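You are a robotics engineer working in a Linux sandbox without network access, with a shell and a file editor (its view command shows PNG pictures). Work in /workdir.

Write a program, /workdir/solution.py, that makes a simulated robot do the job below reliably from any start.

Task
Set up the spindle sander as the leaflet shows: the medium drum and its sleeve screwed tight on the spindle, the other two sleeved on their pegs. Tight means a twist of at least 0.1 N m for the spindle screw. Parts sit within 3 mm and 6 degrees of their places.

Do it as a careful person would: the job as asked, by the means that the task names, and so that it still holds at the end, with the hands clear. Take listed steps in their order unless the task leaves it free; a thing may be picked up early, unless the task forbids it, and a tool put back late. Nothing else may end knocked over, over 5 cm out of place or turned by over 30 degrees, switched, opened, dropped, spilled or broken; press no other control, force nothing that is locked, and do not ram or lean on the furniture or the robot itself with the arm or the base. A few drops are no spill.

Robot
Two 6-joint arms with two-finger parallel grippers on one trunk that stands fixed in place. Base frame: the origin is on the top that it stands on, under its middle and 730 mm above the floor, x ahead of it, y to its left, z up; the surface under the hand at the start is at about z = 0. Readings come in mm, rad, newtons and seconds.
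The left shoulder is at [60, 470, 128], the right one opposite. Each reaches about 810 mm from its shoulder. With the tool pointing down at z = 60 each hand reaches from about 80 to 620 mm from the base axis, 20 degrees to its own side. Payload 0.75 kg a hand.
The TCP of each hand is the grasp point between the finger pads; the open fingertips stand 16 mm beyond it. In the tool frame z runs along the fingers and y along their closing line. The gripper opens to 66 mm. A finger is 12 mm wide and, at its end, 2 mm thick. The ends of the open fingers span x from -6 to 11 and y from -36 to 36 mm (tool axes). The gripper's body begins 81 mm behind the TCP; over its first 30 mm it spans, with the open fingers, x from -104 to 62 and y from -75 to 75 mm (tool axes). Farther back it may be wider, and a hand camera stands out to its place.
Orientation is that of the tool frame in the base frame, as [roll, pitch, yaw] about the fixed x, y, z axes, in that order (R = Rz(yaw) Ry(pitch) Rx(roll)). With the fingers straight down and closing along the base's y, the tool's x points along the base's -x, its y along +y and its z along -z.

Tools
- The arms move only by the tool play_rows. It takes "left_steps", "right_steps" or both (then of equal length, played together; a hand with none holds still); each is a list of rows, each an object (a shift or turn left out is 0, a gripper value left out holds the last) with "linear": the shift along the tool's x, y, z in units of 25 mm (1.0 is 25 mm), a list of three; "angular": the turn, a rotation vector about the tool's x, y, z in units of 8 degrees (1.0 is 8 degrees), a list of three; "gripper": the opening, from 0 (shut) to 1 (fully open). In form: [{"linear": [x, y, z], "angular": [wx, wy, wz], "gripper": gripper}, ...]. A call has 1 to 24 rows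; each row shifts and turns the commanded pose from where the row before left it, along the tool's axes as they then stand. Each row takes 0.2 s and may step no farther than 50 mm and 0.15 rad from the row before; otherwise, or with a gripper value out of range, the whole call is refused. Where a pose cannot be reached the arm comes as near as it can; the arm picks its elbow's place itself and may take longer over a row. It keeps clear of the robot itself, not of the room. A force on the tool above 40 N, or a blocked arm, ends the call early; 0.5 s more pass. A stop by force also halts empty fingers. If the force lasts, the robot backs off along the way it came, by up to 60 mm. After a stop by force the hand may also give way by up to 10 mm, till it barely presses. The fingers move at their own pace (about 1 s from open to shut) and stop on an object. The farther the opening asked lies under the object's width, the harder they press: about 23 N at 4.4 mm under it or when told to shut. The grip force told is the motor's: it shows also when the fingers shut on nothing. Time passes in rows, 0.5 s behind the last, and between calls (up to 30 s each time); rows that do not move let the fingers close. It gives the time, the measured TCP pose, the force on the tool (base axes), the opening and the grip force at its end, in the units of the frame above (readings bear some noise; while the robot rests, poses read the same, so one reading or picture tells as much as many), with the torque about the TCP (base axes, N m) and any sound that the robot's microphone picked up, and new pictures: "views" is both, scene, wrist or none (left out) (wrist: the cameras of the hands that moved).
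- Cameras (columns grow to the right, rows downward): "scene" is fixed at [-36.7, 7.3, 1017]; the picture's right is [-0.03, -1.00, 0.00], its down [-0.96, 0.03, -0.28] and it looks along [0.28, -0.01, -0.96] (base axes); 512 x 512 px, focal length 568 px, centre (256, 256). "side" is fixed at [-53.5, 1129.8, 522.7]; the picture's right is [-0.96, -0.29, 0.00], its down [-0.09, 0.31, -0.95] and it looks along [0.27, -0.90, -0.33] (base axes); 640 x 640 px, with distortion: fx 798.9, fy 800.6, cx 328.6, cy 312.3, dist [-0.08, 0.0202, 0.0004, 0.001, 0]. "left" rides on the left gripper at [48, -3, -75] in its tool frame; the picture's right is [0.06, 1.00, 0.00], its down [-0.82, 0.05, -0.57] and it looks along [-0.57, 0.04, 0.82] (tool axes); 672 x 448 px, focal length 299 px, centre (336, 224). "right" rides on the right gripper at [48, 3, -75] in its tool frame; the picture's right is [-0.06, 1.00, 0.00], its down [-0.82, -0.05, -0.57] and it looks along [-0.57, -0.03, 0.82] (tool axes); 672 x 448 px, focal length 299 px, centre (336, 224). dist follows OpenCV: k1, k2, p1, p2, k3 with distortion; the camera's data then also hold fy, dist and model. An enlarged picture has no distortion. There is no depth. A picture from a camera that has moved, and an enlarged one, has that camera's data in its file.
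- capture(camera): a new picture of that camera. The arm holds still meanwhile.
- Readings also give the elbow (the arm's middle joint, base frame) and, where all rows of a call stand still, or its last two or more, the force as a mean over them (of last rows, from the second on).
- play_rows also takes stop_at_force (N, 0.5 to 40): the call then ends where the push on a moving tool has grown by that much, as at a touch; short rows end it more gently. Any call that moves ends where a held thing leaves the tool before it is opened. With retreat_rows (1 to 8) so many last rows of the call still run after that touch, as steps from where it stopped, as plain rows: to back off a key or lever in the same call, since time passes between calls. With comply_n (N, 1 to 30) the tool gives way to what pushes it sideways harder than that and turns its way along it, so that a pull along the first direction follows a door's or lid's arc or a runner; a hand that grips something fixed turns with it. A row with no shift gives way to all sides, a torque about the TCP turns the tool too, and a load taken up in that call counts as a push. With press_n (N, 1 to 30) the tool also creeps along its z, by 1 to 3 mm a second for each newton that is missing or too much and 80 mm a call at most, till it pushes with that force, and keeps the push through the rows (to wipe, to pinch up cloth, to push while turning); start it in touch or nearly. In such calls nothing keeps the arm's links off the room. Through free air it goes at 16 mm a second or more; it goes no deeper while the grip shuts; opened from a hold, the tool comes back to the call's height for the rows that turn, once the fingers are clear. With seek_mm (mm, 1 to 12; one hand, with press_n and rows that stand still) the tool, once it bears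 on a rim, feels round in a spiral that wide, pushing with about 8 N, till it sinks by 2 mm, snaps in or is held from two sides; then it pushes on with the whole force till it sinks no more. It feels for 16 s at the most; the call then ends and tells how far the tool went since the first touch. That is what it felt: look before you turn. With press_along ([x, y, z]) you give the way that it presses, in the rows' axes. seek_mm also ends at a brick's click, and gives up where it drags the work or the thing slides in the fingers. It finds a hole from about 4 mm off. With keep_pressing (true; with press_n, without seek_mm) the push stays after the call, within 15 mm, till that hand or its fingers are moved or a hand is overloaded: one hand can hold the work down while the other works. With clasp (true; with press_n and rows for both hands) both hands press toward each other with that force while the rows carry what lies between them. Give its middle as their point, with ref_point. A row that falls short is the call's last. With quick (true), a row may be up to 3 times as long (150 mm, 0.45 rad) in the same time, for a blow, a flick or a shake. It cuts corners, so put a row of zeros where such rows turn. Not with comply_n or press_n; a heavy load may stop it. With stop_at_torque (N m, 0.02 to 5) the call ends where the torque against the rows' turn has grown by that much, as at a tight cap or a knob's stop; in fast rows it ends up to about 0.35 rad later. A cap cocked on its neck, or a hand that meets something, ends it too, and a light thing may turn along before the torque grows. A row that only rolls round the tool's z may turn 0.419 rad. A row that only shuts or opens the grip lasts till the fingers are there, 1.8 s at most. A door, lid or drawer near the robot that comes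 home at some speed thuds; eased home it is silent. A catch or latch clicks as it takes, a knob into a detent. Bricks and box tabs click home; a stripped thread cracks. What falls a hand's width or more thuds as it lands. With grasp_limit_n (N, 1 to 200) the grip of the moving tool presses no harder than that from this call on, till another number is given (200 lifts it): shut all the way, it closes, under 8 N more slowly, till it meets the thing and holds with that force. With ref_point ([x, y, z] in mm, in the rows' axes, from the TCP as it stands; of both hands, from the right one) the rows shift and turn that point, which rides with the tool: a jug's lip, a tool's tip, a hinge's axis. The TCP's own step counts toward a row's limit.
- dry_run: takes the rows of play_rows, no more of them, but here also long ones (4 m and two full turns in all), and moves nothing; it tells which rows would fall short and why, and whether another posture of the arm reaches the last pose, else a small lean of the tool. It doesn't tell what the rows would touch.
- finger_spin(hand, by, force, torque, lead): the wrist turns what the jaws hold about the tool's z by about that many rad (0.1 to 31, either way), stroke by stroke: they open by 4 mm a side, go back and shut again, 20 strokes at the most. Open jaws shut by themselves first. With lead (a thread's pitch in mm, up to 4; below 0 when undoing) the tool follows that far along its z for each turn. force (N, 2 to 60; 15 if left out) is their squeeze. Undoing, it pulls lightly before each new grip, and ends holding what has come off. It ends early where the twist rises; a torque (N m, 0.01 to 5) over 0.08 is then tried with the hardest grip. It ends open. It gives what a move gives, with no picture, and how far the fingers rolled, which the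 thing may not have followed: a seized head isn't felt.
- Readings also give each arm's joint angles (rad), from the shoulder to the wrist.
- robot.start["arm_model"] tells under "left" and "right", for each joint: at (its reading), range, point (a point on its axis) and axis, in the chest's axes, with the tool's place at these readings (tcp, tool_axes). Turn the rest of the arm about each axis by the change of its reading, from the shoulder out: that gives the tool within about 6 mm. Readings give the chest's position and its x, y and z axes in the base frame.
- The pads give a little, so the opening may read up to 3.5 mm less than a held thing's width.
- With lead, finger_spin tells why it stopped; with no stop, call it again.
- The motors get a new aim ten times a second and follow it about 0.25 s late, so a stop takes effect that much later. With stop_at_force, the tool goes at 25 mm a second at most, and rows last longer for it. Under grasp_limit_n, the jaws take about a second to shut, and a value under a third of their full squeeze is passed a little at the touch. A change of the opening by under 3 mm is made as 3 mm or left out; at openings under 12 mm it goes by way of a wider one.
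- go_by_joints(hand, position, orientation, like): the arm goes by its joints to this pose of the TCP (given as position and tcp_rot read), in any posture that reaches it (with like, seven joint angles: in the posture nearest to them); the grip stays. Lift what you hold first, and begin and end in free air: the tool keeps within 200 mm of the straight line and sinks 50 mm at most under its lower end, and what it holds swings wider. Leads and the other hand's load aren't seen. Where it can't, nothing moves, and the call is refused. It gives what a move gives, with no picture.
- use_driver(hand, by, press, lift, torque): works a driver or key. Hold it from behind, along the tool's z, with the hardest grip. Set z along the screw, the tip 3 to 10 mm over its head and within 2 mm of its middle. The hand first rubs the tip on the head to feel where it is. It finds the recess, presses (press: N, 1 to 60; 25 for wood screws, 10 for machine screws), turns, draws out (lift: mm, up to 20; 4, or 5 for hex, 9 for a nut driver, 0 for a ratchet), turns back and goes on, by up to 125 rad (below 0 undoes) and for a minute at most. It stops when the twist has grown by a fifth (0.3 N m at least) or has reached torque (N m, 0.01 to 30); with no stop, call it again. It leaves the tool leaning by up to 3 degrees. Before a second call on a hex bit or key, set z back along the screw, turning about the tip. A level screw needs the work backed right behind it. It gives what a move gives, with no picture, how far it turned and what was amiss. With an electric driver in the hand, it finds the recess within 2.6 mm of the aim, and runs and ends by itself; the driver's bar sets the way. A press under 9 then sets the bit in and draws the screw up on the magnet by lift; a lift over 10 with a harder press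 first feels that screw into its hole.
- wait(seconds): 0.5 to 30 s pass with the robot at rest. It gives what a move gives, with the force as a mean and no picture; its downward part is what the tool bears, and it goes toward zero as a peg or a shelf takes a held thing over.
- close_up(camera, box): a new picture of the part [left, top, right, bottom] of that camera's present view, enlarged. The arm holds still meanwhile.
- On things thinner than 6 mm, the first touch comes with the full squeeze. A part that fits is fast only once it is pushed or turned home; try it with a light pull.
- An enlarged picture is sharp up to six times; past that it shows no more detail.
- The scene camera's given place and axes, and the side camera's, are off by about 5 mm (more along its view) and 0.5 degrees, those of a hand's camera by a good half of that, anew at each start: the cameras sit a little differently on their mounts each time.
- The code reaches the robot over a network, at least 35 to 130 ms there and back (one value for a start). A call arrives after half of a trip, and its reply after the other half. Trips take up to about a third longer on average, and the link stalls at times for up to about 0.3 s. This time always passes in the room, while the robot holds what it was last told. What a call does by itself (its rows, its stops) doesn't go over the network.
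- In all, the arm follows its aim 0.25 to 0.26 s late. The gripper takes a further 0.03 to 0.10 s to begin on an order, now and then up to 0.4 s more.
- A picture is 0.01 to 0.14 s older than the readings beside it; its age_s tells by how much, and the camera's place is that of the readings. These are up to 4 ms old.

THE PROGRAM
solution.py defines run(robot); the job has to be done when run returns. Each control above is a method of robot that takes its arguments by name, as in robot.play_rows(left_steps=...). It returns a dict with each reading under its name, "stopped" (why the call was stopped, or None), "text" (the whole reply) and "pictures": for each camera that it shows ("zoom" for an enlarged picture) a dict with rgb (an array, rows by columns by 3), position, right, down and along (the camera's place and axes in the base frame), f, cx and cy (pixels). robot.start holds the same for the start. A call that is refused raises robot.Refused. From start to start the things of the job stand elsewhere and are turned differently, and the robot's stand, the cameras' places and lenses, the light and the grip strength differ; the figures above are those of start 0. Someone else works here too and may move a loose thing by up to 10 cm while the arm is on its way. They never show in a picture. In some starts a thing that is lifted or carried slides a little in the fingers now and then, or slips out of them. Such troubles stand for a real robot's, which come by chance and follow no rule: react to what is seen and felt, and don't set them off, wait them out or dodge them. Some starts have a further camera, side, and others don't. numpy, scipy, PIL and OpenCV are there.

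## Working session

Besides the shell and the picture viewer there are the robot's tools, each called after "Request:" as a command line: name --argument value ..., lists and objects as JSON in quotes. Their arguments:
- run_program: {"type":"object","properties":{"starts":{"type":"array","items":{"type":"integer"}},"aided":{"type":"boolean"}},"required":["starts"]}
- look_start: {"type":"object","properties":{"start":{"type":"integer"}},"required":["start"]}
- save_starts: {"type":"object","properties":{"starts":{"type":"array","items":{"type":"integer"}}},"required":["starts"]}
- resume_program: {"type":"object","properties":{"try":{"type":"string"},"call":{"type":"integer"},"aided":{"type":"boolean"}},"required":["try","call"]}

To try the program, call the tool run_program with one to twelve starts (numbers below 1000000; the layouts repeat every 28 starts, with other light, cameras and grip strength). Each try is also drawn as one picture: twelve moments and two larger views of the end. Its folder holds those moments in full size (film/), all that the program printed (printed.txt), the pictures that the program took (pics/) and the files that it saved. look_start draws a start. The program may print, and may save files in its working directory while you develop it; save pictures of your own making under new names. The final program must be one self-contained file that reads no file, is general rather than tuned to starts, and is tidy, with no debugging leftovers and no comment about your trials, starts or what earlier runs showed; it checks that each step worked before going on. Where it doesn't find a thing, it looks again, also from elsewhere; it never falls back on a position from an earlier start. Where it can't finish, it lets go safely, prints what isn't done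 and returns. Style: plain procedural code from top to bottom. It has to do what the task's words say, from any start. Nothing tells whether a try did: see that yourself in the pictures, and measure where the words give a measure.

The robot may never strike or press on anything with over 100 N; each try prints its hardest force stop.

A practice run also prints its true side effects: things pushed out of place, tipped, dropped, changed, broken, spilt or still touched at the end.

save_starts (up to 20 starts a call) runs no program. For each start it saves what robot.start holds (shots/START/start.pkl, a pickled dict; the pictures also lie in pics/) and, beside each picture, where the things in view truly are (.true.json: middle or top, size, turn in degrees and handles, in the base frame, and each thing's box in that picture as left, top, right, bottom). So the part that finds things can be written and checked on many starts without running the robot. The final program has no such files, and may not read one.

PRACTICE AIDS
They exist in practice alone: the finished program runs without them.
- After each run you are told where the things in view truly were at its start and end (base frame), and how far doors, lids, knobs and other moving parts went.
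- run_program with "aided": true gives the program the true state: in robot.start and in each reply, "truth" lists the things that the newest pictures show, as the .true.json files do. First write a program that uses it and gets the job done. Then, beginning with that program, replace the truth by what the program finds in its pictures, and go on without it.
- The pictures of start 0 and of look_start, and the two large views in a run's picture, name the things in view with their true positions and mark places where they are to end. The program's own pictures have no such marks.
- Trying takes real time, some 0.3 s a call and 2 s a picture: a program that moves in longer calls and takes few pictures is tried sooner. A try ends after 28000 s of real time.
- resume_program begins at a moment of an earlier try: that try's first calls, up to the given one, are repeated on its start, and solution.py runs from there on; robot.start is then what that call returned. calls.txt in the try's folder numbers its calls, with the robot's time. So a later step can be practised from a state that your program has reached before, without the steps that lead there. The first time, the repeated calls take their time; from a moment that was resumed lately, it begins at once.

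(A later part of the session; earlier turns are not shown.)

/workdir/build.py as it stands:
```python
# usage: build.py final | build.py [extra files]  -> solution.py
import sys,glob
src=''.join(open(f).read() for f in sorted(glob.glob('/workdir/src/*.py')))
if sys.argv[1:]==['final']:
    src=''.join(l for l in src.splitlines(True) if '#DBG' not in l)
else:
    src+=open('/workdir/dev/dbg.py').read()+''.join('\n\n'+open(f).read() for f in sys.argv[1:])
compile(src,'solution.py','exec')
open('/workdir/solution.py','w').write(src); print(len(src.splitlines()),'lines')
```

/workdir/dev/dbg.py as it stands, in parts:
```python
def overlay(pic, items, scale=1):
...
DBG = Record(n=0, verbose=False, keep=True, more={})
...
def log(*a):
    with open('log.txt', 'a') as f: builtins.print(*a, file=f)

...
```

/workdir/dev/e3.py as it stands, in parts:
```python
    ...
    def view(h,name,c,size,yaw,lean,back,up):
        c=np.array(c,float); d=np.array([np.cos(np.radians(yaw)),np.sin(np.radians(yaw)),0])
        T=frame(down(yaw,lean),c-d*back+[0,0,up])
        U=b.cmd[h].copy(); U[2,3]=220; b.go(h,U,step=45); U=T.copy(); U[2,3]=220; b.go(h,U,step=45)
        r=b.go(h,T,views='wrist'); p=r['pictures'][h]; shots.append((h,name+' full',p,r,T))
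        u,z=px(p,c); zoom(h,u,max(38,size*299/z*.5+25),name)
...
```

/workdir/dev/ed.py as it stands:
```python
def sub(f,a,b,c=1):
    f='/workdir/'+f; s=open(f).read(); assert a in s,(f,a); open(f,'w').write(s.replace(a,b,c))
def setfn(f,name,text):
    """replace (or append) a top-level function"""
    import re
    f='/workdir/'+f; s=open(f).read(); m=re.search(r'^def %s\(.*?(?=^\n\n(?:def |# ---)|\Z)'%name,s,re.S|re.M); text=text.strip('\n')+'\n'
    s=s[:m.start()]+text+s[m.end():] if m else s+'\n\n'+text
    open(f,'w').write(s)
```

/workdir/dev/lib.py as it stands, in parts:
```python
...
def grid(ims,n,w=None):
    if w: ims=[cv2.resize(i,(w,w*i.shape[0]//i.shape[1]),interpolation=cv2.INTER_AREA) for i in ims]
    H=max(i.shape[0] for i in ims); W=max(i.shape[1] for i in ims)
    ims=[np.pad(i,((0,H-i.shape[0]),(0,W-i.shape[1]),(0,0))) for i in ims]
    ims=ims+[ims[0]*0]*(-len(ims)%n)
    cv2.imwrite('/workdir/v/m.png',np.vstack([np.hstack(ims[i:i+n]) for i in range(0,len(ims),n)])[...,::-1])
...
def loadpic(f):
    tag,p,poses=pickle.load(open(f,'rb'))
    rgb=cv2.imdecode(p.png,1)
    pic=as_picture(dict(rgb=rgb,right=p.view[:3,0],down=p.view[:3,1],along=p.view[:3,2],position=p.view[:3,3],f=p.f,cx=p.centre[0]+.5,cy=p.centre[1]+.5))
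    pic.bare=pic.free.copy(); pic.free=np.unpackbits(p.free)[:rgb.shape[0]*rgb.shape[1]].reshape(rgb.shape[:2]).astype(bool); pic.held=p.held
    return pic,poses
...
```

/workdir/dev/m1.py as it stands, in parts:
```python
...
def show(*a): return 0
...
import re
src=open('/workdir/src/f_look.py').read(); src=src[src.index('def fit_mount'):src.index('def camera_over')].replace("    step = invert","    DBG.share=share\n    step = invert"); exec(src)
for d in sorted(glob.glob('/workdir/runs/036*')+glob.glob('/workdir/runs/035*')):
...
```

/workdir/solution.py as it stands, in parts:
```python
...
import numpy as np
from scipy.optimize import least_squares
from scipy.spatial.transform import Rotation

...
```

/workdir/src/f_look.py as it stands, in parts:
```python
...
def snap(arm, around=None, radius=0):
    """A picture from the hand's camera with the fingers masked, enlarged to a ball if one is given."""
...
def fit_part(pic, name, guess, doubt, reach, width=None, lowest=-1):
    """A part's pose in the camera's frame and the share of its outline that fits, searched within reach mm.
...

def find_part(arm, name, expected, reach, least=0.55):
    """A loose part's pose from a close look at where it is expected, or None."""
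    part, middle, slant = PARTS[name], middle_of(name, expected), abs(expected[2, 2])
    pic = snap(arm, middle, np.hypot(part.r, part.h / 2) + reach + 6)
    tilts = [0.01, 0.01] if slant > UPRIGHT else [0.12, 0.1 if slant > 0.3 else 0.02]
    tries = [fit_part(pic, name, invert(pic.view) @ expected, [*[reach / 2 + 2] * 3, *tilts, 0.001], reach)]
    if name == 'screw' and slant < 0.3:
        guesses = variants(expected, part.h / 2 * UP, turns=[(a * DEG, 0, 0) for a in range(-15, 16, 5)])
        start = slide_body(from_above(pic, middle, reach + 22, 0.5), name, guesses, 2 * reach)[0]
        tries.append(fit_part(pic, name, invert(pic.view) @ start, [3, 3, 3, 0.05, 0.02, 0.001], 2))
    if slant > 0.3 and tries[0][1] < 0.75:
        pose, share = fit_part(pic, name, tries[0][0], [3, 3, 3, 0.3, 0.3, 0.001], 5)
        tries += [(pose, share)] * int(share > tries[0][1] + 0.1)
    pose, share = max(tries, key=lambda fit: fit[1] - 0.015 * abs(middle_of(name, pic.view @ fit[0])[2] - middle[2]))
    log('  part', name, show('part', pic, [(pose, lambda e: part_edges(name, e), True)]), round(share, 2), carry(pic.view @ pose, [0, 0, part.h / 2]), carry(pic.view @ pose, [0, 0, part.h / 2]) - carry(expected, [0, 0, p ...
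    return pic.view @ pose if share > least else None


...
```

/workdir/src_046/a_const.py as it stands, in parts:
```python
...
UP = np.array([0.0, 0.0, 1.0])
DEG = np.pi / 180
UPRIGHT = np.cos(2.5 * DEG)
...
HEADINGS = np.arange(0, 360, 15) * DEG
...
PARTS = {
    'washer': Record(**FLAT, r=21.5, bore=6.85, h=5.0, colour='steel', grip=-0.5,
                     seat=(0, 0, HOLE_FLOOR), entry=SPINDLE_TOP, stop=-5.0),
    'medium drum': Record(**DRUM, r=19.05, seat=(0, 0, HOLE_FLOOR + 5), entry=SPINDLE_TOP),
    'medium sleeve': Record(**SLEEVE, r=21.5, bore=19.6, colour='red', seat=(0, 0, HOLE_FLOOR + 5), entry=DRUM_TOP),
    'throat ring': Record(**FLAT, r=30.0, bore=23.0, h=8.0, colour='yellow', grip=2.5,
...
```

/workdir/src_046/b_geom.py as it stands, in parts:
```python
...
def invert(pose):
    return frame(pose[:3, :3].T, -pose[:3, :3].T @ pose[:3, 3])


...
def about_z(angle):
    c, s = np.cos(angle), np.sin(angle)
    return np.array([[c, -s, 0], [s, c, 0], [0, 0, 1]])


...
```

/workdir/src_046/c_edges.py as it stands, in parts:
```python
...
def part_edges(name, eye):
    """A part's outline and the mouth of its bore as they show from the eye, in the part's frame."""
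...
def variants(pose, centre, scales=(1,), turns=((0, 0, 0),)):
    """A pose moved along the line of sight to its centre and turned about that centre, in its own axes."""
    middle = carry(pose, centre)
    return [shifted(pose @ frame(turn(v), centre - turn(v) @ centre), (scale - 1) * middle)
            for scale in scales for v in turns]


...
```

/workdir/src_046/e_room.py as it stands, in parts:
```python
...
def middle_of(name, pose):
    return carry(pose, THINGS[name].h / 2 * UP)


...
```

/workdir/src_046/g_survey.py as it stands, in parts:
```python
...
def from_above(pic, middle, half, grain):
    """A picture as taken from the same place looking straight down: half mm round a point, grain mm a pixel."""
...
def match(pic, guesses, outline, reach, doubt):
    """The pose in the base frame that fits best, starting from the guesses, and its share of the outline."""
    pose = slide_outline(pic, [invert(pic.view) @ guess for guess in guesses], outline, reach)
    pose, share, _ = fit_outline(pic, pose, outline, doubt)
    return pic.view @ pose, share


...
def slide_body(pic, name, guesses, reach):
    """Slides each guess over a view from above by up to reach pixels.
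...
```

View /workdir/v/m.png

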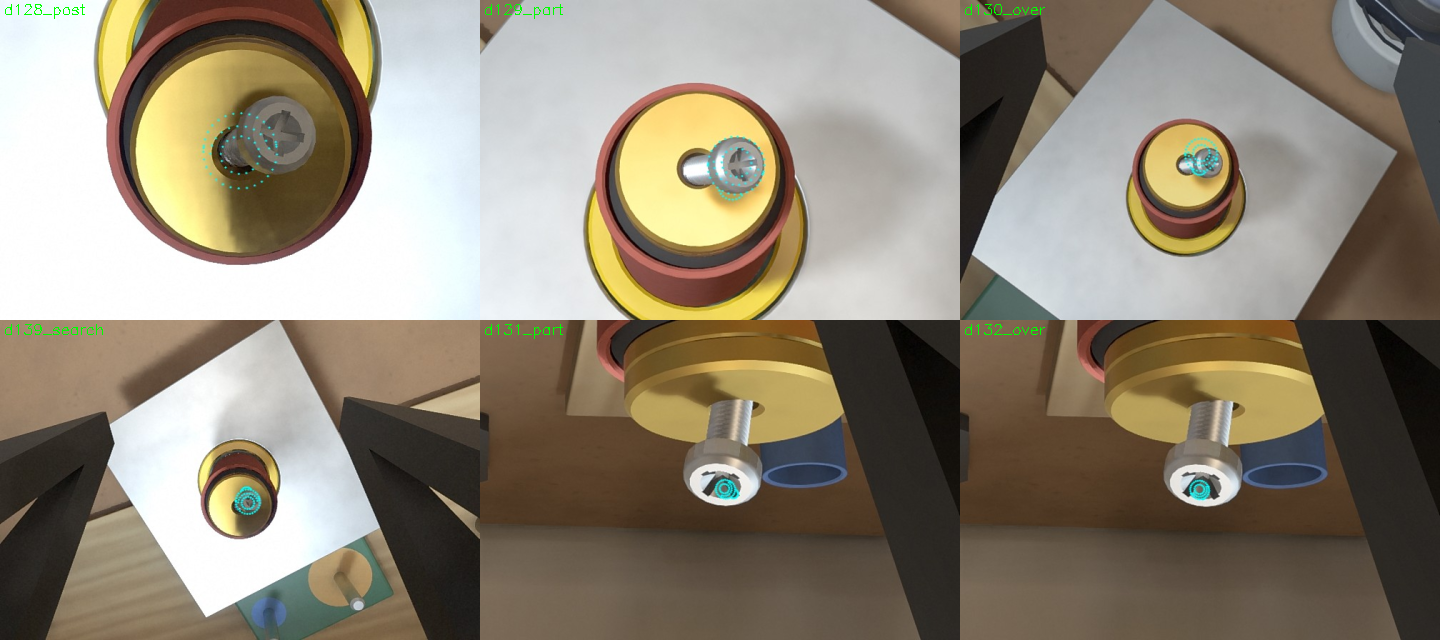

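```bash
cd /workdir && cat > /tmp/e.py <<'E'
exec(open('/workdir/dev/ed.py').read())
setfn('src/f_look.py','match_part','''
def match_part(pic, name, expected, reach):
    """A loose part's pose near the expected one and the share of its outline that fits there."""
    part, middle, slant, back = PARTS[name], middle_of(name, expected), abs(expected[2, 2]), invert(pic.view)
    tilts = [0.01, 0.01] if slant > UPRIGHT else [0.12, 0.1 if slant > 0.3 else 0.02]
    tries = [fit_part(pic, name, back @ expected, [*[reach / 2 + 2] * 3, *tilts, 0.001], reach)]
    if name == 'screw' and slant < 0.3:
        guesses = variants(expected, part.h / 2 * UP, turns=[(a * DEG, 0, 0) for a in range(-15, 16, 5)])
        start = slide_body(from_above(pic, middle, reach + 22, 0.5), name, guesses, 2 * reach)[0]
        tries.append(fit_part(pic, name, back @ start, [3, 3, 3, 0.05, 0.02, 0.001], 2))
    if slant > 0.3 and tries[0][1] < 0.72:
        size = 0.12 if part.h > 30 else 0.33
        leans = [(0, 0, 0)] + [about_z(heading) @ [size, 0, 0] for heading in HEADINGS[::4]]
        pose, share = max((fit_part(pic, name, start, [3, 3, 3, size / 2, size / 2, 0.001], 5)
                           for start in variants(tries[0][0], part.h * UP, turns=leans)), key=lambda fit: fit[1])
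        tries += [(pose, share)] * int(share > tries[0][1] + 0.12)
    DBG.tries = [t[1] for t in tries]  #DBG
    fits = [(pic.view @ pose, share) for pose, share in tries]
    return max(fits, key=lambda fit: fit[1] - 0.015 * abs(middle_of(name, fit[0])[2] - middle[2]))
''')
s=open('/workdir/src/f_look.py').read()
i=s.index('def match_part'); m=s[i:]; s=s[:i].rstrip('\n')+'\n'
s=s.replace('def find_part(',m.rstrip('\n')+'\n\n\ndef find_part(')
open('/workdir/src/f_look.py','w').write(s)
setfn('src/f_look.py','find_part','''
def find_part(arm, name, expected, reach, least=0.55):
    """A loose part's pose from a close look at where it is expected, or None."""
    pic = snap(arm, middle_of(name, expected), np.hypot(PARTS[name].r, PARTS[name].h / 2) + reach + 6)
    pose, share = match_part(pic, name, expected, reach)
    log('  part', name, show('part', pic, [(invert(pic.view) @ pose, lambda e: part_edges(name, e), True)]), round(share, 2), middle_of(name, pose), middle_of(name, pose) - middle_of(name, expected), pose[:3, 2], np.round(DBG.tries, 2))  #DBG
    return pose if share > least else None
''')
E
python3 /tmp/e.py; cat > dev/t26.py <<'E'
exec(open('/workdir/dev/lib.py').read())
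import re,os,time
ims=[]
for f in sorted(glob.glob('runs/04[0-6]*/log.txt')):
    r=os.path.dirname(f)
    for l in open(f):
        m=re.match(r'  part (\D+) (\d+) ([\d.]+) \[([^\]]*)\] \[([^\]]*)\] \[([^\]]*)\]',l)
        if m and 0.3<float(m[3])<0.72 and abs(float(m[6].split()[2]))>0.9:
            pic,poses=loadpic(r+'/d%03d.pkl'%int(m[2])); name=m[1]; e=pic.view@poses[0]
            t=time.time(); p,s=match_part(pic,name,e,5); tilt=np.arccos(abs(p[2,2]))/DEG
            if tilt>2.5 and s>0.55: print(r[5:],name,m[2],m[3],np.round(DBG.tries,2),round(tilt),middle_of(name,p).round(),round(time.time()-t,1))
            else: DBG.n+=1
print('upright',DBG.n)
E
python3 dev/t26.py; ./lgq 046_start150 "large drum 0" "" | cut -c1-130 | head -14
```

```text
040_start120 clamp disc 56 0.69 [0.71 0.84] 5 [ 439. -301.    9.] 1.0
040_start127 clamp disc 56 0.7 [0.7  0.86] 11 [ 208. -161.    9.] 0.7
045_start144 throat ring 58 0.55 [0.57 0.97] 29 [197. -13. 142.] 0.5
045_start144 throat ring 60 0.61 [0.61 0.95] 29 [197. -12. 141.] 0.5
045_start144 throat ring 62 0.52 [0.53 0.93] 29 [197. -13. 143.] 0.6
045_start144 throat ring 63 0.57 [0.56 0.94] 30 [197. -13. 142.] 0.5
045_start144 throat ring 65 0.54 [0.58 0.98] 29 [197. -13. 143.] 0.6
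045_start144 throat ring 70 0.51 [0.51 0.95] 29 [196. -13. 142.] 0.5
045_start144 throat ring 74 0.54 [0.52 0.96] 29 [196. -13. 142.] 0.6
045_start144 throat ring 78 0.49 [0.48 0.92] 29 [197. -13. 142.] 0.6
045_start144 throat ring 82 0.5 [0.53 0.97] 29 [197. -14. 141.] 0.5
045_start144 throat ring 86 0.55 [0.56 0.97] 29 [197. -13. 142.] 0.5
045_start144 throat ring 90 0.61 [0.59 0.96] 29 [197. -13. 142.] 0.6
045_start144 throat ring 94 0.59 [0.58 0.97] 29 [197. -14. 142.] 0.6
045_start144 throat ring 98 0.44 [0.5 0.9] 30 [197. -13. 142.] 0.6
045_start144 throat ring 102 0.6 [0.61 0.97] 29 [197. -13. 142.] 0.6
045_start144 throat ring 106 0.38 [0.39 0.85] 30 [196. -13. 143.] 0.6
045_start144 throat ring 110 0.41 [0.47 0.91] 30 [197. -14. 142.] 0.6
045_start144 throat ring 114 0.42 [0.43 0.92] 30 [197. -13. 142.] 0.6
045_start147 throat ring 63 0.37 [0.4  0.81] 28 [283. 103. 142.] 0.5
045_start147 screw 276 0.52 [0.52 0.67] 16 [242.  73.  93.] 0.7
046_start141 washer 20 0.69 [0.7] 3 [204. 142.  84.] 0.8
046_start144 medium sleeve 54 0.36 [0.37 0.8 ] 12 [196.  -8. 174.] 0.5
046_start146 washer 17 0.69 [0.69] 5 [184. -29.  82.] 0.9
upright 46
===== large drum 0 861.5
plan large drum 2.3 left 8 861.5 
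  part large drum 120 1.0 [481.45  94.31  48.75] [-0.75  0.81  0.51] [0. 0. 1.] [1.]
  part large drum 121 1.0 [481.89  93.44  48.6 ] [ 1.64 -3.53  1.7 ] [0. 0. 1.] [1.]
  part large drum 122 1.0 [481.48  92.86  48.18] [-0.41 -0.58 -0.42] [0. 0. 1.] [1.]
  at grasp [-0.81 -1.4   0.27] [-0.1 -0.4  1.9] 888.1
  width -1.7 12.3
  held large drum 123 0.99 [0.72 0.1  0.08] [ 0.11 -0.36  0.  ] y -0.01
DROP large drum 53.5 908.9
===== large drum 1 913.4
  scores large drum [ 15. 538. -79.  35. 100.] [ 10. 532. -80.  37.  99.] [  8. 222.  60. 114. 100.]
  post large drum 126 0.15 [-0.93 -0.92 -0.07] [0.15 0.18 0.18 0.11 0.13] [-0.1  3.3  5.2  9.3 13.1]
  not on post True
  search 127 [152. -27.  76.] [0.2  0.08 0.02]
```

```bash
cd /workdir && cat > dev/t27.py <<'E'
exec(open('/workdir/dev/lib.py').read())
pic,poses=loadpic('runs/046_start144/d129.pkl'); e=pic.view@poses[0]; name='screw'; part=PARTS[name]
p,s=match_part(pic,name,e,12); print(DBG.tries,p[:3,2],middle_of(name,p))
ims=[]
for size in (0.25,0.4):
  for h in HEADINGS[::4]:
    st=variants(poses[0],part.h*UP,turns=[about_z(h)@[size,0,0]])[0]
    q,s=fit_part(pic,name,st,[3,3,3,.16,.16,.001],5); print(size,round(h/DEG),round(s,2),(pic.view@q)[:3,2],middle_of(name,pic.view@q))
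    ims.append((s,overlay(pic,[(q,lambda e: part_edges(name,e),True)])[120:360,250:500]))
grid([cv2.resize(i,None,fx=1.6,fy=1.6) for s,i in sorted(ims,key=lambda x:-x[0])[:3]],3)
E
python3 dev/t27.py
```

```text
[0.5735294117647058] [-0.03  0.    1.  ] [193.54  -4.79 155.89]
0.25 0 0.63 [-0.06 -0.06  1.  ] [193.92  -4.15 156.42]
0.25 60 0.54 [ 0.28 -0.03  0.96] [189.09  -3.58 154.68]
0.25 120 0.63 [0.01 0.2  0.98] [193.46  -6.5  157.41]
0.25 180 0.69 [0.05 0.24 0.97] [192.97  -6.97 156.78]
0.25 240 0.54 [-0.09  0.13  0.99] [194.2   -6.06 156.42]
0.25 300 0.66 [-0.1  -0.1   0.99] [194.22  -3.86 155.75]
0.4 0 0.55 [ 0.01 -0.28  0.96] [193.27  -2.09 156.74]
0.4 60 0.54 [ 0.34 -0.07  0.94] [189.76  -2.13 163.8 ]
0.4 120 0.62 [0.35 0.35 0.87] [189.77  -8.18 155.86]
0.4 180 0.81 [-0.19  0.38  0.91] [195.32  -7.96 158.97]
0.4 240 0.51 [-0.26  0.2   0.94] [195.85  -6.46 157.41]
0.4 300 0.6 [-0.11 -0.15  0.98] [194.4   -3.29 156.69]
```

View /workdir/v/m.png

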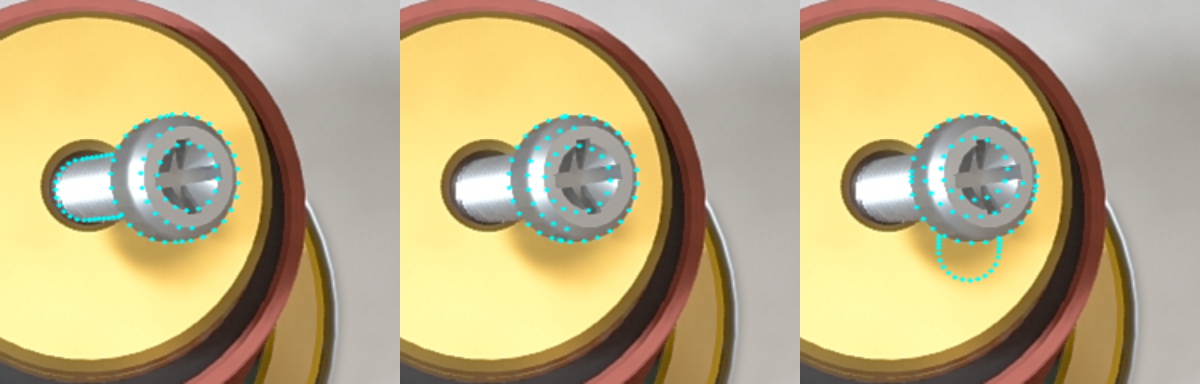

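```bash
cd /workdir && python3 - <<'E'
exec(open('/workdir/dev/ed.py').read())
sub('src/f_look.py',"size = 0.12 if part.h > 30 else 0.33","size = 0.12 if part.h > 30 else 0.4")
sub('src/f_look.py',"for heading in HEADINGS[::4]]","for heading in HEADINGS[::3]]")
sub('src/f_look.py',"[3, 3, 3, size / 2, size / 2, 0.001]","[3, 3, 3, 0.4 * size, 0.4 * size, 0.001]")
E
python3 dev/t27.py | head -1
cat src/h_plan.py src/j_driver.py
```

```text
[0.5735294117647058, 0.8117647058823529] [-0.19  0.38  0.91] [195.34  -7.93 159.17]


# ---------------------------------------------------------------- choosing a hand and a grasp

def grasp_pose(name, lean):
    """The tool's pose in a part's frame when it holds the part at that lean."""
    axes = pointing_down(0, lean)
    return frame(axes, THINGS[name].grip * UP - axes @ THINGS[name].pad)


def tip_level(tool, opening=0):
    """The height of the fingertips' lowest corner."""
    return carry(tool, FINGER_TIP + [[x, y * (opening / 2 + 2), 0] for x in (-5, 5) for y in (-1, 1)])[:, 2].min()


def way_out(tool):
    """The steepest direction in which the tool can leave a part that lies between its fingers."""
    return unit(UP - tool[:3, 1] * tool[2, 1])


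def way_back(tool):
    """The direction in which the tool backs off a part so that its camera keeps that in view."""
    return -tool[:3, 2] if tool[2, 0] < 0 else way_out(tool)


def foot_level(name, pose):
    """The height of a part's lowest point."""
    part, slant = THINGS[name], np.hypot(*pose[:2, 2])
    rims = [(0, SHANK_RADIUS), (SHANK_LENGTH, part.r)] if name == 'screw' else [(0, part.r), (part.h, part.r)]
    return min(pose[2, 3] + z * pose[2, 2] - radius * slant for z, radius in rims)


def off_the_ground(name, pose, tool):
    """A grasp raised so that the fingertips stay above what the part lies or leans on."""
    floor = foot_level(name, pose)
    if name == 'washer' and abs(floor - BOARD_TOP - STANDS[name][2]) < 4:
        floor = BOARD_TOP
    if 0.4 < abs(pose[2, 2]) < 0.96 and floor < BOARD_TOP / 2:
        floor += BOARD_TOP
    low = floor + 0.3 - tip_level(tool, opening_for(name) * (abs(tool[2, 1]) > 0.1))
    return shifted(tool, max(low, 0) / way_out(tool)[2] * way_out(tool))


def opening_for(name):
    return 34 if name == 'screw' else min(FULL_OPENING, 2 * THINGS[name].r + 18)


def release_level(name, grasp):
    """The level on the sander at which a part is let go."""
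    return max(PARTS[name].seat[2], PARTS[name].stop - tip_level(invert(grasp)))


def pose_cost(solids, hand, tool, heights, shape):
    """How awkward the poses at these heights above a tool pose are; infinite if one cannot be taken."""
    joints = [joints_of(hand, shifted(tool, height * way_out(tool))) for height in heights]
    room = min(joint_room(q) for q in joints)
    if room < 0.02:
        return np.inf
    gaps = np.min([room_to(solids, hand, q, shape) for q in joints], axis=0)
    ends = carry(tool, shape[:FINGER_END_POINTS, :3])
    for back, half, row in zip(solids.back[:SURFACES], solids.half, gaps):
        if carry(back, ends)[:, 2].min() > half[2] - 6:
            row[:FINGER_END_POINTS] = np.inf
    gaps = gaps.min(1)
    if gaps.min() < -4:
        return np.inf
    crowding = 8 / (np.clip(gaps, 0, 30) + 2) - 0.25 - 2 * np.minimum(gaps, 0)
    failures = sum(other == hand and np.abs(q - joints[0]).max() < 0.25 for other, q in solids.shunned)
    return 0.3 / (min(room, 0.5) + 0.05) + crowding.sum() + 0.1 * abs(joints[0][5]) + 2 * failures ** 2


def shun(cell, arm, tool):
    """Notes a pose at which something went wrong, so that other ways are preferred."""
    log('shun', arm.hand)  #DBG
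    cell.shunned.append((arm.hand, joints_of(arm.hand, tool)))


def best_pick(solids, hand, name, pose, lean):
    """The cost, the part's pose and the tool's pose of the best way to take a part at that lean."""
    part, shape = PARTS[name], hand_shape(opening_for(name))
    ends = [pose] if name in ('screw', 'clamp disc') else [pose, pose @ frame(about_y(np.pi), part.h * UP)]
    choices = [(np.inf, None, None)]
    for end in ends:
        for heading in np.arctan2(-end[2, 1], -end[2, 0]) + HEADINGS:
            turned = end @ frame(about_z(heading))
            tool = turned @ grasp_pose(name, lean)
            if tool[2, 2] < -np.cos(52 * DEG) and abs(tool[2, 1]) < (0.51 if part.h > 30 else 0.13):
                tool = off_the_ground(name, turned, tool)
                cost = pose_cost(solids, hand, tool, (0, 25, 60), shape) + 2 * (1 + tool[2, 2]) + 7.5 * abs(tool[2, 1])
                choices.append((cost + 1.0 * (cost < np.inf and headroom(hand, tool) < 90), turned, tool))
    return min(choices, key=lambda choice: choice[0])


def headroom(hand, tool, way=UP):
    """How far the tool can go one way from a pose, up to 100 mm."""
    return next((h for h in range(100, 0, -10) if joint_room(joints_of(hand, shifted(tool, h * way))) > 0), 0)


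def look_pose(solids, hand, tool):
    """The pose backed off from a grasp, from which the camera overlooks the part and what is round it."""
    way, shape = way_back(tool), hand_shape(FULL_OPENING)
    poses = [shifted(tool, rise * way_out(tool) + (100 - rise) * way) for rise in (0, 25, 50)]
    poses += [shifted(tool, height * way_out(tool)) for height in (80, 70)]
    costs = [pose_cost(solids, hand, pose, (0,), shape) + i for i, pose in enumerate(poses)]
    return poses[np.argmin(costs)] if min(costs) < np.inf else shifted(tool, 60 * way_out(tool))


def best_seat(cell, solids, arm, name, grasp):
    """The cost and the held part's pose of the best heading at which to fit it with the sander in view."""
    part, shape = PARTS[name], hand_shape(2 * PARTS[name].r + 5)
    level = release_level(name, grasp)
    heights = np.linspace(0, max(part.entry + 35 - level, 50), 3)
    pic = Record(**{**vars(arm.camera), 'free': arm.camera.free.copy(), 'held': (name, invert(arm.mount) @ grasp)})
    mask_fingers(pic, arm.mount, 2 * part.r)
    seats = [seat_pose(cell.sander, name, level) @ frame(about_z(heading)) for heading in HEADINGS]
    best = np.inf, None
    for cost, seat in sorted(((pose_cost(solids, arm.hand, seat @ invert(grasp), heights, shape), seat) for seat in seats),
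                             key=lambda choice: choice[0]):
        if cost < best[0]:
            views = [seat @ frame(origin=(part.entry + h - level) * UP) @ invert(grasp) @ arm.mount for h in (-5, 20)]
            count = min(len(visible_edges(pic, invert(view) @ cell.sander, lambda eye: sander_edges(eye, cell.fitted)))
                        for view in views)
            DBG.count = count  #DBG
            if count > 34 and cost + (45 / count) ** 4 < best[0]:
                best = cost + (45 / count) ** 4, seat
    return best


def fitting_leans(name):
    """The leans at which a part may be fitted, each with its cost. At these the camera sees its lower end."""
    if name == 'screw':
        return [(lean * DEG, abs(lean + 50) / 10) for lean in (-62, -58, -54, -50, -46, -42)]
    if PARTS[name].h > 30:
        return [(lean * DEG, abs(lean) / 12) for lean in (-60, -52, -45, -30, 0, 8, 15, 22, 30)]
    return [(lean * DEG, abs(lean) / 7) for lean in (-30, -22, -15, -8, 0, 8, 15, 22, 30)]


def fitting_ways(cell, solids, name):
    """The arms and leans with which a part can be fitted, each with its cost, the cheapest first."""
    ways = [(cost + best_seat(cell, solids, arm, name, invert(grasp_pose(name, lean)))[0], arm, lean)
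            for arm in cell.arms for lean, cost in fitting_leans(name)]
    return sorted((way for way in ways if way[0] < np.inf), key=lambda way: way[0])


def plan_pick(solids, ways, name, pose):
    """The cheapest of the ways, with the pick from a pose counted in; the cost is infinite if there is none."""
    best = Record(cost=np.inf)
    for cost, arm, lean in ways:
        if cost + 0.5 < best.cost:
            pick_cost, turned, tool = best_pick(solids, arm.hand, name, pose, lean)
            if cost + pick_cost < best.cost:
                best = Record(cost=cost + pick_cost, arm=arm, pose=turned, tool=tool, lean=lean, rest=None)
    return best


def rough_picks(cell, solids, pose):
    """For each arm the best way to take the screw by its middle, any way round, only to move it."""
    shape, picks = hand_shape(opening_for('screw')), []
    pose = pose @ frame(about_z(np.arctan2(-pose[2, 1], -pose[2, 0])))
    for arm in cell.arms:
        choices = []
        for heading, lean, aside in product(np.arctan2(pose[1, 2], pose[0, 2]) + HEADINGS, ROUGH_LEANS, (0, -3.5, 3.5)):
            axes = pointing_down(heading, lean)
            pad = np.add(PARTS['screw'].pad, [aside - 1, 0, 0])
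            tool = off_the_ground('screw', pose, frame(axes, middle_of('screw', pose) - axes @ pad))
            askew = abs(np.sin(2 * angle_between(axes[:, 1], pose[:3, 2])))
            cost = pose_cost(solids, arm.hand, tool, (0, 25, 60), shape) + 3 * (askew + abs(lean)) + abs(aside) / 5
            choices.append(Record(cost=AWKWARD + cost, arm=arm, pose=pose, tool=tool, lean=lean))
        picks.append(min(choices, key=lambda choice: choice.cost))
    return picks


def free_spots(cell, solids, name):
    """Places on the board that are clear of everything, spread well apart, the most open first."""
    reach = np.subtract(BOARD_HALF, 40)
    spots = carry(cell.board, [(x, y, 0) for x in np.linspace(-reach[0], reach[0], 13)
                               for y in np.linspace(-reach[1], reach[1], 37)])
    room = np.minimum(distances(solids, spots + 5 * UP)[2:].min(0) - THINGS[name].r, 70)
    chosen = []
    for i in np.argsort(np.linalg.norm(spots - REST_NEAR, axis=1) / 20 - room):
        if room[i] > 18 and all(np.linalg.norm(spots[i] - spot) > 50 for spot in chosen):
            chosen.append(spots[i])
    return chosen


def rests_at(name, spot, lying):
    """The poses in which a part can be set down on a spot, in groups that differ only by a turn about its axis."""
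    if not lying:
        return [[resting(name, spot, spot[2], heading) for heading in HEADINGS]]
    tilt = SCREW_TILT if name == 'screw' else np.pi / 2
    return [[resting(name, spot, spot[2], heading, tilt) @ frame(about_z(spin)) for spin in (0, np.pi)]
            for heading in HEADINGS[::2]]


def rest_cost(solids, hand, name, grasp, rest):
    tool = rest @ invert(grasp)
    if tool[2, 2] > 0.01:
        return np.inf
    shape = hand_shape(opening_for(name), name if name == 'driver' else None, grasp)
    return pose_cost(solids, hand, tool, (0, 25, 50), shape) + 2 * (1 + tool[2, 2])


def rest_choices(cell, solids, name, away_from=None):
    """Groups of poses in which a part could be set down, each with what that costs in itself."""
    spots = [spot for spot in free_spots(cell, solids, name) if away_from is None or np.linalg.norm(spot - away_from) > 150]
    standing = [(0, group) for spot in spots[:24] for group in rests_at(name, spot, False)]
    lying = [(3 * (name != 'screw'), group) for spot in spots[:12] for group in rests_at(name, spot, True)]
    return lying if name in ('screw', 'driver') else standing + lying if PARTS[name].h > 30 else standing


def plan_move(cell, name, away_from=None):
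    """The cheapest way to take a part to its seat or, if that is awkward, to a rest from which it is easier.

    With away_from, the part is only to be cleared from that place.
    """
    solids, pose = solids_of(cell, but=name), cell.parts[name]
    ways = fitting_ways(cell, solids, name)
    best = plan_pick(solids, ways if away_from is None else [], name, pose)
    if best.cost < AWKWARD:
        return best
    most = 135 if name == 'screw' else 90 if PARTS[name].h > 30 else 45
    picks = [plan_pick(solids, [(AWKWARD / 2, arm, lean * DEG)], name, pose)
             for arm in cell.arms for lean in range(-most, most + 1, 15)]
    picks += rough_picks(cell, solids, pose) if name == 'screw' else []
    for extra, group in rest_choices(cell, solids, name, away_from):
        choices = [(extra + pick.cost + rest_cost(solids, pick.arm.hand, name, invert(pick.tool) @ pick.pose, rest),
                    pick, rest) for pick in picks if extra + pick.cost + 2.5 < best.cost for rest in group]
        cost, pick, rest = min(choices, key=lambda choice: choice[0], default=(np.inf, None, None))
        if cost + 1.5 < best.cost:
            cost += plan_pick(solids, ways, name, rest).cost
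            if cost < best.cost:
                best = Record(**{**vars(pick), 'cost': cost, 'rest': rest})
    return best


# ---------------------------------------------------------------- tightening the screw

def fit_driver(pic, guess, lowest, reach):
    """The driver's pose in the camera's frame, searched within reach pixels, or None."""
    guess = guess @ frame(origin=DRIVER.grip * UP)
    scales = 1 + np.linspace(-1, 1, 5) * reach / 400
    tilts = np.linspace(-1, 1, 3) * 0.07 if reach < 40 else np.linspace(-1, 1, 5) * 0.16
    for patched in (True, False):
        outline = handle_outline(lowest, patched)
        starts = [slide_outline(pic, variants(guess @ nudge([0, 0, z, 0, tilt, 0]), np.zeros(3), scales), outline,
                                reach, False) for z in (-10, 0, 10) for tilt in tilts]
        pose, share, _ = max((fit_outline(pic, start, outline, [3, 3, 3, 0.03, 0.04, 0.04], (8, 6, 4, 3, 2), False)
                              for start in [guess, *starts]), key=lambda found: found[1])
        log('  driver', show('driver', pic, [(pose, outline, False)]), patched, round(share, 2), (invert(guess) @ pose)[:3, 3], turn_vector((invert(guess) @ pose)[:3, :3]) / DEG)  #DBG
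        if share > 0.7:
            return pose @ frame(origin=-DRIVER.grip * UP)
    return None


def measure_driver(arm, lowest=0):
    """Measures how the driver sits in the fingers. Returns whether it was seen there."""
    pic = snap(arm)
    for reach in (10, 60):
        pose = fit_driver(pic, invert(arm.mount) @ arm.grasp, lowest, reach)
        if pose is not None:
            arm.grasp = arm.mount @ pose
            return holding(arm, 'driver')
    return False


def look_past_driver(arm, place, radius):
    pic = snap(arm, place, radius)
    pic.held = 'driver', invert(arm.mount) @ arm.grasp
    return pic


def find_head(arm, expected, reach):
    """The pose of the screw head's top, searched within reach mm by way of the disc under it, or None."""
    screw, disc = PARTS['screw'], PARTS['clamp disc']

    def disc_outline(eye):
        edges = part_edges('clamp disc', eye)
        return edges[np.hypot(edges[:, 0], edges[:, 1]) > disc.r - 2]

    def head_outline(eye):
        return screw_edges(eye + screw.h * UP, False) - np.r_[screw.h * UP, 0, 0, 0]

    pic = look_past_driver(arm, carry(expected, -8 * UP), disc.r + 4 + reach)
    guess = invert(pic.view) @ expected @ frame(origin=-(disc.h + 7) * UP)
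    starts = [slide_outline(pic, [pose], disc_outline, int((reach + 2) * pic.f / guess[2, 3]))
              for pose in variants(guess, np.zeros(3), (0.97, 0.985, 1, 1.015, 1.03))]
    below, share, _ = max((fit_outline(pic, start, disc_outline, [3, 3, 4, 0.003, 0.003, 0.001]) for start in starts),
                          key=lambda found: found[1])
    head, head_share, _ = max((fit_outline(pic, below @ frame(origin=(disc.h + height) * UP), head_outline,
                                           [0.3, 0.3, 2, 0.002, 0.002, 0.001], (4, 3, 2)) for height in (4, 6, 8, 10)),
                              key=lambda found: found[1])
    log('  head', show('head', pic, [(head, head_outline, True), (below, disc_outline, True), (pic.held[1], driver_edges, False)]), round(share, 2), round(head_share, 2), (invert(below) @ head)[:3, 3], (invert(expected) @ pic.view @ head)[:3, 3])  #DBG
    return pic.view @ head if share > 0.4 and head_share > 0.5 else None


def find_socket(arm, expected, reach):
    """The pose of the mouth of the driver's hole in its block, searched within reach mm, or None."""
    def outline(eye):
        return np.vstack([rectangle_edges([0, 0, 0], BLOCK_HALF[::-1], 4), circle_edges([0, 0, 0], SOCKET_RADIUS, 60)])

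    pic = look_past_driver(arm, expected[:3, 3], 50 + reach)
    guess = invert(pic.view) @ expected
    turns = [(0, 0, a * DEG) for a in (-6, -3, 0, 3, 6)]
    guess = slide_outline(pic, variants(guess, np.zeros(3), (1,), turns), outline, int((reach + 2) * pic.f / guess[2, 3]))
    pose, share, _ = fit_outline(pic, guess, outline, [3, 3, 3, 0.003, 0.003, 0.04])
    log('  socket', show('socket', pic, [(pose, outline, True), (pic.held[1], driver_edges, False)]), round(share, 2), (invert(expected) @ pic.view @ pose)[:3, 3])  #DBG
    return pic.view @ pose if share > 0.45 else None


def aim_driver(cell, arm, find, target, leeway):
    """Brings the driver's tip just over a target. Returns the target's pose as last seen, or None."""
    solids, shape, axis = solids_of(cell, arm), hand_shape(2 * DRIVER.r), target[:3, 2]
    headings = HEADINGS if find is find_head else [0]
    tools = [target @ frame(about_z(heading)) @ invert(arm.grasp) for heading in headings]
    tool = min(tools, key=lambda tool: pose_cost(solids, arm.hand, tool, (-15, 15, 45), shape))
    if not travel(cell, arm, shifted(tool, 45 * axis)):
        return None
    for height, gain, reach in [(28, 0.9, 16), (14, 0.8, 5)] + [(5, 0.6, 2)] * 10:
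        come_down(arm, tool_for(arm, shifted(target, height * axis)), gain)
        target = find(arm, target, reach) if measure_driver(arm) else None
        if target is None:
            return None
        over = invert(target) @ tool_now(arm) @ arm.grasp
        log(' tip', over[:3, 3], over[:2, 2] / DEG, arm.force)  #DBG
        if height < 10 and np.hypot(*over[:2, 3]) < leeway:
            return target
        leeway += 0.05
    return None


def in_block(cell):
    return cell.driver is not None and cell.driver[2, 2] > 0.9


def driver_grasp(cell, arm):
    """The cost of the best grasp of the driver and the tool's pose in its frame. It is held in balance if it lies."""
    solids, shape = solids_of(Record(**{**vars(cell), 'driver': None})), hand_shape(DRIVER_OPENING)
    choices = [(0, grasp_pose('driver', DRIVER_LEAN))] if in_block(cell) else [
        (abs(lower - 15) / 10 + abs(lean) / 10, shifted(grasp_pose('driver', DRIVER_LEAN + lean * DEG), -lower * UP))
        for lower in (-10, 0, 15, 30) for lean in (-14, 0, 14)]
    return min(((cost + pose_cost(solids, arm.hand, cell.driver @ grasp, (0, 30, 70), shape), grasp)
                for cost, grasp in choices), key=lambda choice: choice[0])


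def take_driver(cell, arm, grasp):
    """Takes the driver by its sides, so that the camera sees its tip, and lifts it."""
    lowest, backed = SOCKET_DEPTH * in_block(cell), shifted(grasp, [14, 0, 0])
    if not bring_hand(cell, arm, shifted(cell.driver @ backed, min(105, headroom(arm.hand, cell.driver @ backed) + 5) * UP)):
        return
    for height, reach in ((85, 100), (60, 20)) if in_block(cell) else ((65, 100), (35, 20)):
        come_down(arm, shifted(cell.driver @ backed, height * UP), 0.9)
        pic = snap(arm)
        pose = fit_driver(pic, invert(pic.view) @ cell.driver, lowest, reach)
        if pose is None:
            return
        cell.driver = driver = pic.view @ pose
        if in_block(cell):
            cell.stand = cell.driver = frame(swing(driver[:3, 2], UP) @ driver[:3, :3], driver[:3, 3])
    if not in_block(cell):
        set_opening(arm, DRIVER_OPENING)
    if go_straight(arm, shifted(driver @ grasp, 8 * UP), 8):
        go_straight(arm, shifted(driver @ grasp, 0.7 * miss_of(arm, tool_aimed(arm), DRIVER.pad)), 4)
        log('  at driver', miss_of(arm, driver @ grasp, DRIVER.pad) @ driver[:3, :3], arm.force)  #DBG
        set_opening(arm, 0, grasp_limit_n=DRIVER.squeeze)
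        arm.grasp = invert(tool_now(arm)) @ driver
        if measure_driver(arm, lowest):
            arm.held, cell.driver = 'driver', None
            rise(arm, SOCKET_DEPTH + 36, step=8)
            measure_driver(arm)
            return
    leave_driver(cell, arm)


def fetch_driver(cell, arm):
    """Gets the driver into the hand from its block or from where it has fallen. Returns whether the hand holds it."""
    for attempt in range(5):
        if arm.held and holding(arm, 'driver'):
            return True
        if arm.held or attempt > 1:
            arm.held = None
            rise(arm, 60)
            survey(cell, 'driver')
        cost, grasp = driver_grasp(cell, arm)
        log('===== driver', attempt, round(cost, 1), cell.driver[:3, 2:].T.ravel(), DBG.t)  #DBG
        if cost < np.inf or in_block(cell):
            take_driver(cell, arm, grasp)
        elif not clear_round(cell, carry(cell.driver, DRIVER.grip * UP)):
            break
    return arm.held is not None and holding(arm, 'driver')


def leave_driver(cell, arm):
    set_opening(arm, FULL_OPENING)
    arm.held = None
    go_straight(arm, shifted(tool_aimed(arm), 12 * cell.driver[:3, 0] + 90 * UP), 10)


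def press_driver(arm, head, force):
    """Presses the driver on the screw, which makes it run, while it gets on. Returns whether its clutch let go."""
    depths = [-np.inf] * 2
    for spell in range(6):
        take_readings(arm, arm.robot.play_rows(**{arm.hand + '_steps': [{}] * 20}, press_n=force,
                                               press_along=(-arm.grasp[:3, 2]).tolist()))
        tip = carry(invert(head) @ tool_now(arm), arm.grasp[:3, 3])
        log(' press', tip, arm.force, arm.torque, arm.heard, DBG.t)  #DBG
        depths.append(-tip[2])
        if 'click' in arm.heard or arm.stopped or depths[-1] < depths[-3] + 0.6 or np.linalg.norm(tip) > 28:
            break
    return 'click' in arm.heard


def drive_screw(cell, arm, force):
    """Runs the screw home and draws the driver off it. Returns whether the clutch let go on the seated screw."""
    head = aim_driver(cell, arm, find_head, seat_pose(cell.sander, 'screw') @ frame(origin=(PARTS['screw'].h + 4) * UP), 0.7)
    if head is None:
        return False
    axis = head[:3, 2]
    sink(arm, tool_for(arm, shifted(head, -2 * axis)), arm.grasp[:3, 3], axis)
    slack = arm.torque @ axis
    clicked = press_driver(arm, head, force)
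    for step in range(5):
        if arm.torque @ axis > slack + 0.12:
            go_straight(arm, tool_aimed(arm) @ arm.grasp @ frame(about_z(DEG)) @ invert(arm.grasp), 8)
            log(' unwind', round(slack, 2), arm.torque, arm.heard)  #DBG
    for step in range(12):
        if carry(invert(head) @ tool_now(arm), arm.grasp[:3, 3])[2] < 22:
            go_straight(arm, shifted(tool_aimed(arm), 15 * axis), 8)
    settle(arm, arm.q)
    log(' settled', (arm.q - arm.aim) / DEG, DBG.t)  #DBG
    return clicked


def return_driver(cell, arm):
    """Sets the driver back into its block. Returns whether it stands there."""
    mouth = aim_driver(cell, arm, find_socket, cell.stand @ frame(origin=SOCKET_DEPTH * UP), 1.0)
    if mouth is None:
        return False
    cell.stand, tip = mouth @ frame(origin=-SOCKET_DEPTH * UP), arm.grasp[:3, 3]
    if sink(arm, tool_for(arm, shifted(mouth, -12 * UP)), tip) < 6:
        go_straight(arm, tool_for(arm, shifted(cell.stand, 6 * UP)), 5, stop_at_force=20)
        sink(arm, tool_for(arm, cell.stand), tip)
    log(' returned', carry(invert(cell.stand) @ tool_now(arm), tip), arm.force)  #DBG
    if measure_driver(arm, SOCKET_DEPTH) and carry(invert(cell.stand) @ tool_now(arm), arm.grasp[:3, 3])[2] < 15:
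        cell.driver = cell.stand
        leave_driver(cell, arm)
        return True
    rise(arm, SOCKET_DEPTH + 20)
    return False


def tighten(cell):
    """Tightens the screw with the driver and puts that back. Returns whether the screw is tight."""
    arm, tight = cell.arms[HANDS.index('right')], False
    for attempt in range(5):
        if tight or not fetch_driver(cell, arm):
            break
        tight = drive_screw(cell, arm, DRIVER_PRESS + attempt)
    for attempt in range(5):
        if in_block(cell) or not fetch_driver(cell, arm) or return_driver(cell, arm):
            break
    if arm.held:
        put_down(cell, arm)
    if not in_block(cell):
        print('Not done: the screwdriver is not back in its block.')
    return tight
```

```bash
cd /workdir && python3 build.py final && cat > dev/lint.py <<'E'
import ast,re
s=open('/workdir/solution.py').read(); t=ast.parse(s)
for i,l in enumerate(s.splitlines(),1):
    if len(l)>120: print('long',i,len(l),l.strip()[:60])
used=[n.id for n in ast.walk(t) if isinstance(n,ast.Name) and isinstance(n.ctx,ast.Load)]
top=set()
for n in t.body:
    if isinstance(n,ast.Assign): top|={x.id for tg in n.targets for x in ast.walk(tg) if isinstance(x,ast.Name)}
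    if isinstance(n,ast.FunctionDef): top.add(n.name)
print('unused',sorted(n for n in top if n not in used))
import builtins
for f in t.body:
    if isinstance(f,ast.FunctionDef):
        loads={n.id for n in ast.walk(f) if isinstance(n,ast.Name) and isinstance(n.ctx,ast.Load)}
        stores={n.id for n in ast.walk(f) if isinstance(n,ast.Name) and isinstance(n.ctx,ast.Store)}
        args={a.arg for n in ast.walk(f) if isinstance(n,ast.arguments) for a in n.args+([n.kwarg] if n.kwarg else [])}
        inner={n.name for n in ast.walk(f) if isinstance(n,ast.FunctionDef)}
        u=(stores|args)-loads-{'_','attempt'}
        if u: print(f.name,'unused',u)
        m=loads-stores-args-inner-top-set(dir(builtins))-{'np','cv2','Record','product','least_squares','Rotation'}
        if m: print(f.name,'UNDEFINED',m)
print(len(re.findall('DBG|log\(|show\(',s.replace('np.log(',''))),'debug traces')
E
python3 dev/lint.py
```

```text
2259 lines
long 310 123 return np.any([behind_cylinder(points - [flat, y, 0], eye - 
long 317 124 sides = np.vstack([flank_edges((x, y), HANDLE_ROUND, low, hi
long 385 127 return np.vstack([line_edges(a, b, int(np.linalg.norm(b - a)
long 396 127 return np.vstack([line_edges(left, right, 40), line_edges(le
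long 751 125 box(middle, (-900, -1500, -50), (900, RIGHT_WALL, 1500)), bo
long 939 121 return np.concatenate([x, [gap / 1.5]] + [np.r_[e[:3, 3] / 0
long 1152 121 free = cv2.erode(cv2.remap(pic.free.view(np.uint8), pixels, 
long 1236 122 board = frame(about_z(np.arctan2(board[1, 0], board[0, 0])),
long 1357 127 top.free &= silhouette(top, corners_of(slab(frame(origin=cel
long 1425 123 on_table = (np.abs(carry(invert(cell.sander), at_level(top, 
long 1426 132 place = at_level(top, ray, DRIVER.r + (SANDER_LEVEL if on_ta
long 1428 128 found.append(match(from_above(pic, place, 240, 1.0), guesses
long 1573 123 for cost, seat in sorted(((pose_cost(solids, arm.hand, seat 
long 1660 124 spots = [spot for spot in free_spots(cell, solids, name) if 
long 1740 123 pose = spot_parts(cell, pic, [name], 0.25, name if foot_leve
long 1743 121 shifts = [shift_of(other, cell.parts[other], pose) if other 
long 1845 129 for extra, group in rest_choices(cell, solids, name) for res
long 1998 122 guess = slide_outline(pic, variants(guess, np.zeros(3), (1,)
long 2040 125 if not bring_hand(cell, arm, shifted(cell.driver @ backed, m
long 2103 125 head = aim_driver(cell, arm, find_head, seat_pose(cell.sande
long 2161 122 board=board, stand=stand_on(board), driver=None, leaflet=Non
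unused ['run']
board_edges unused {'eye'}
leaflet_edges unused {'eye'}
fit_mount unused {'eye'}
sink unused {'step'}
find_socket unused {'eye'}
press_driver unused {'spell'}
drive_screw unused {'step'}
run UNDEFINED {'refusal'}
0 debug traces/workdir/dev/lint.py:22: SyntaxWarning: invalid escape sequence '\('
  print(len(re.findall('DBG|log\(|show\(',s.replace('np.log(',''))),'debug traces')
```

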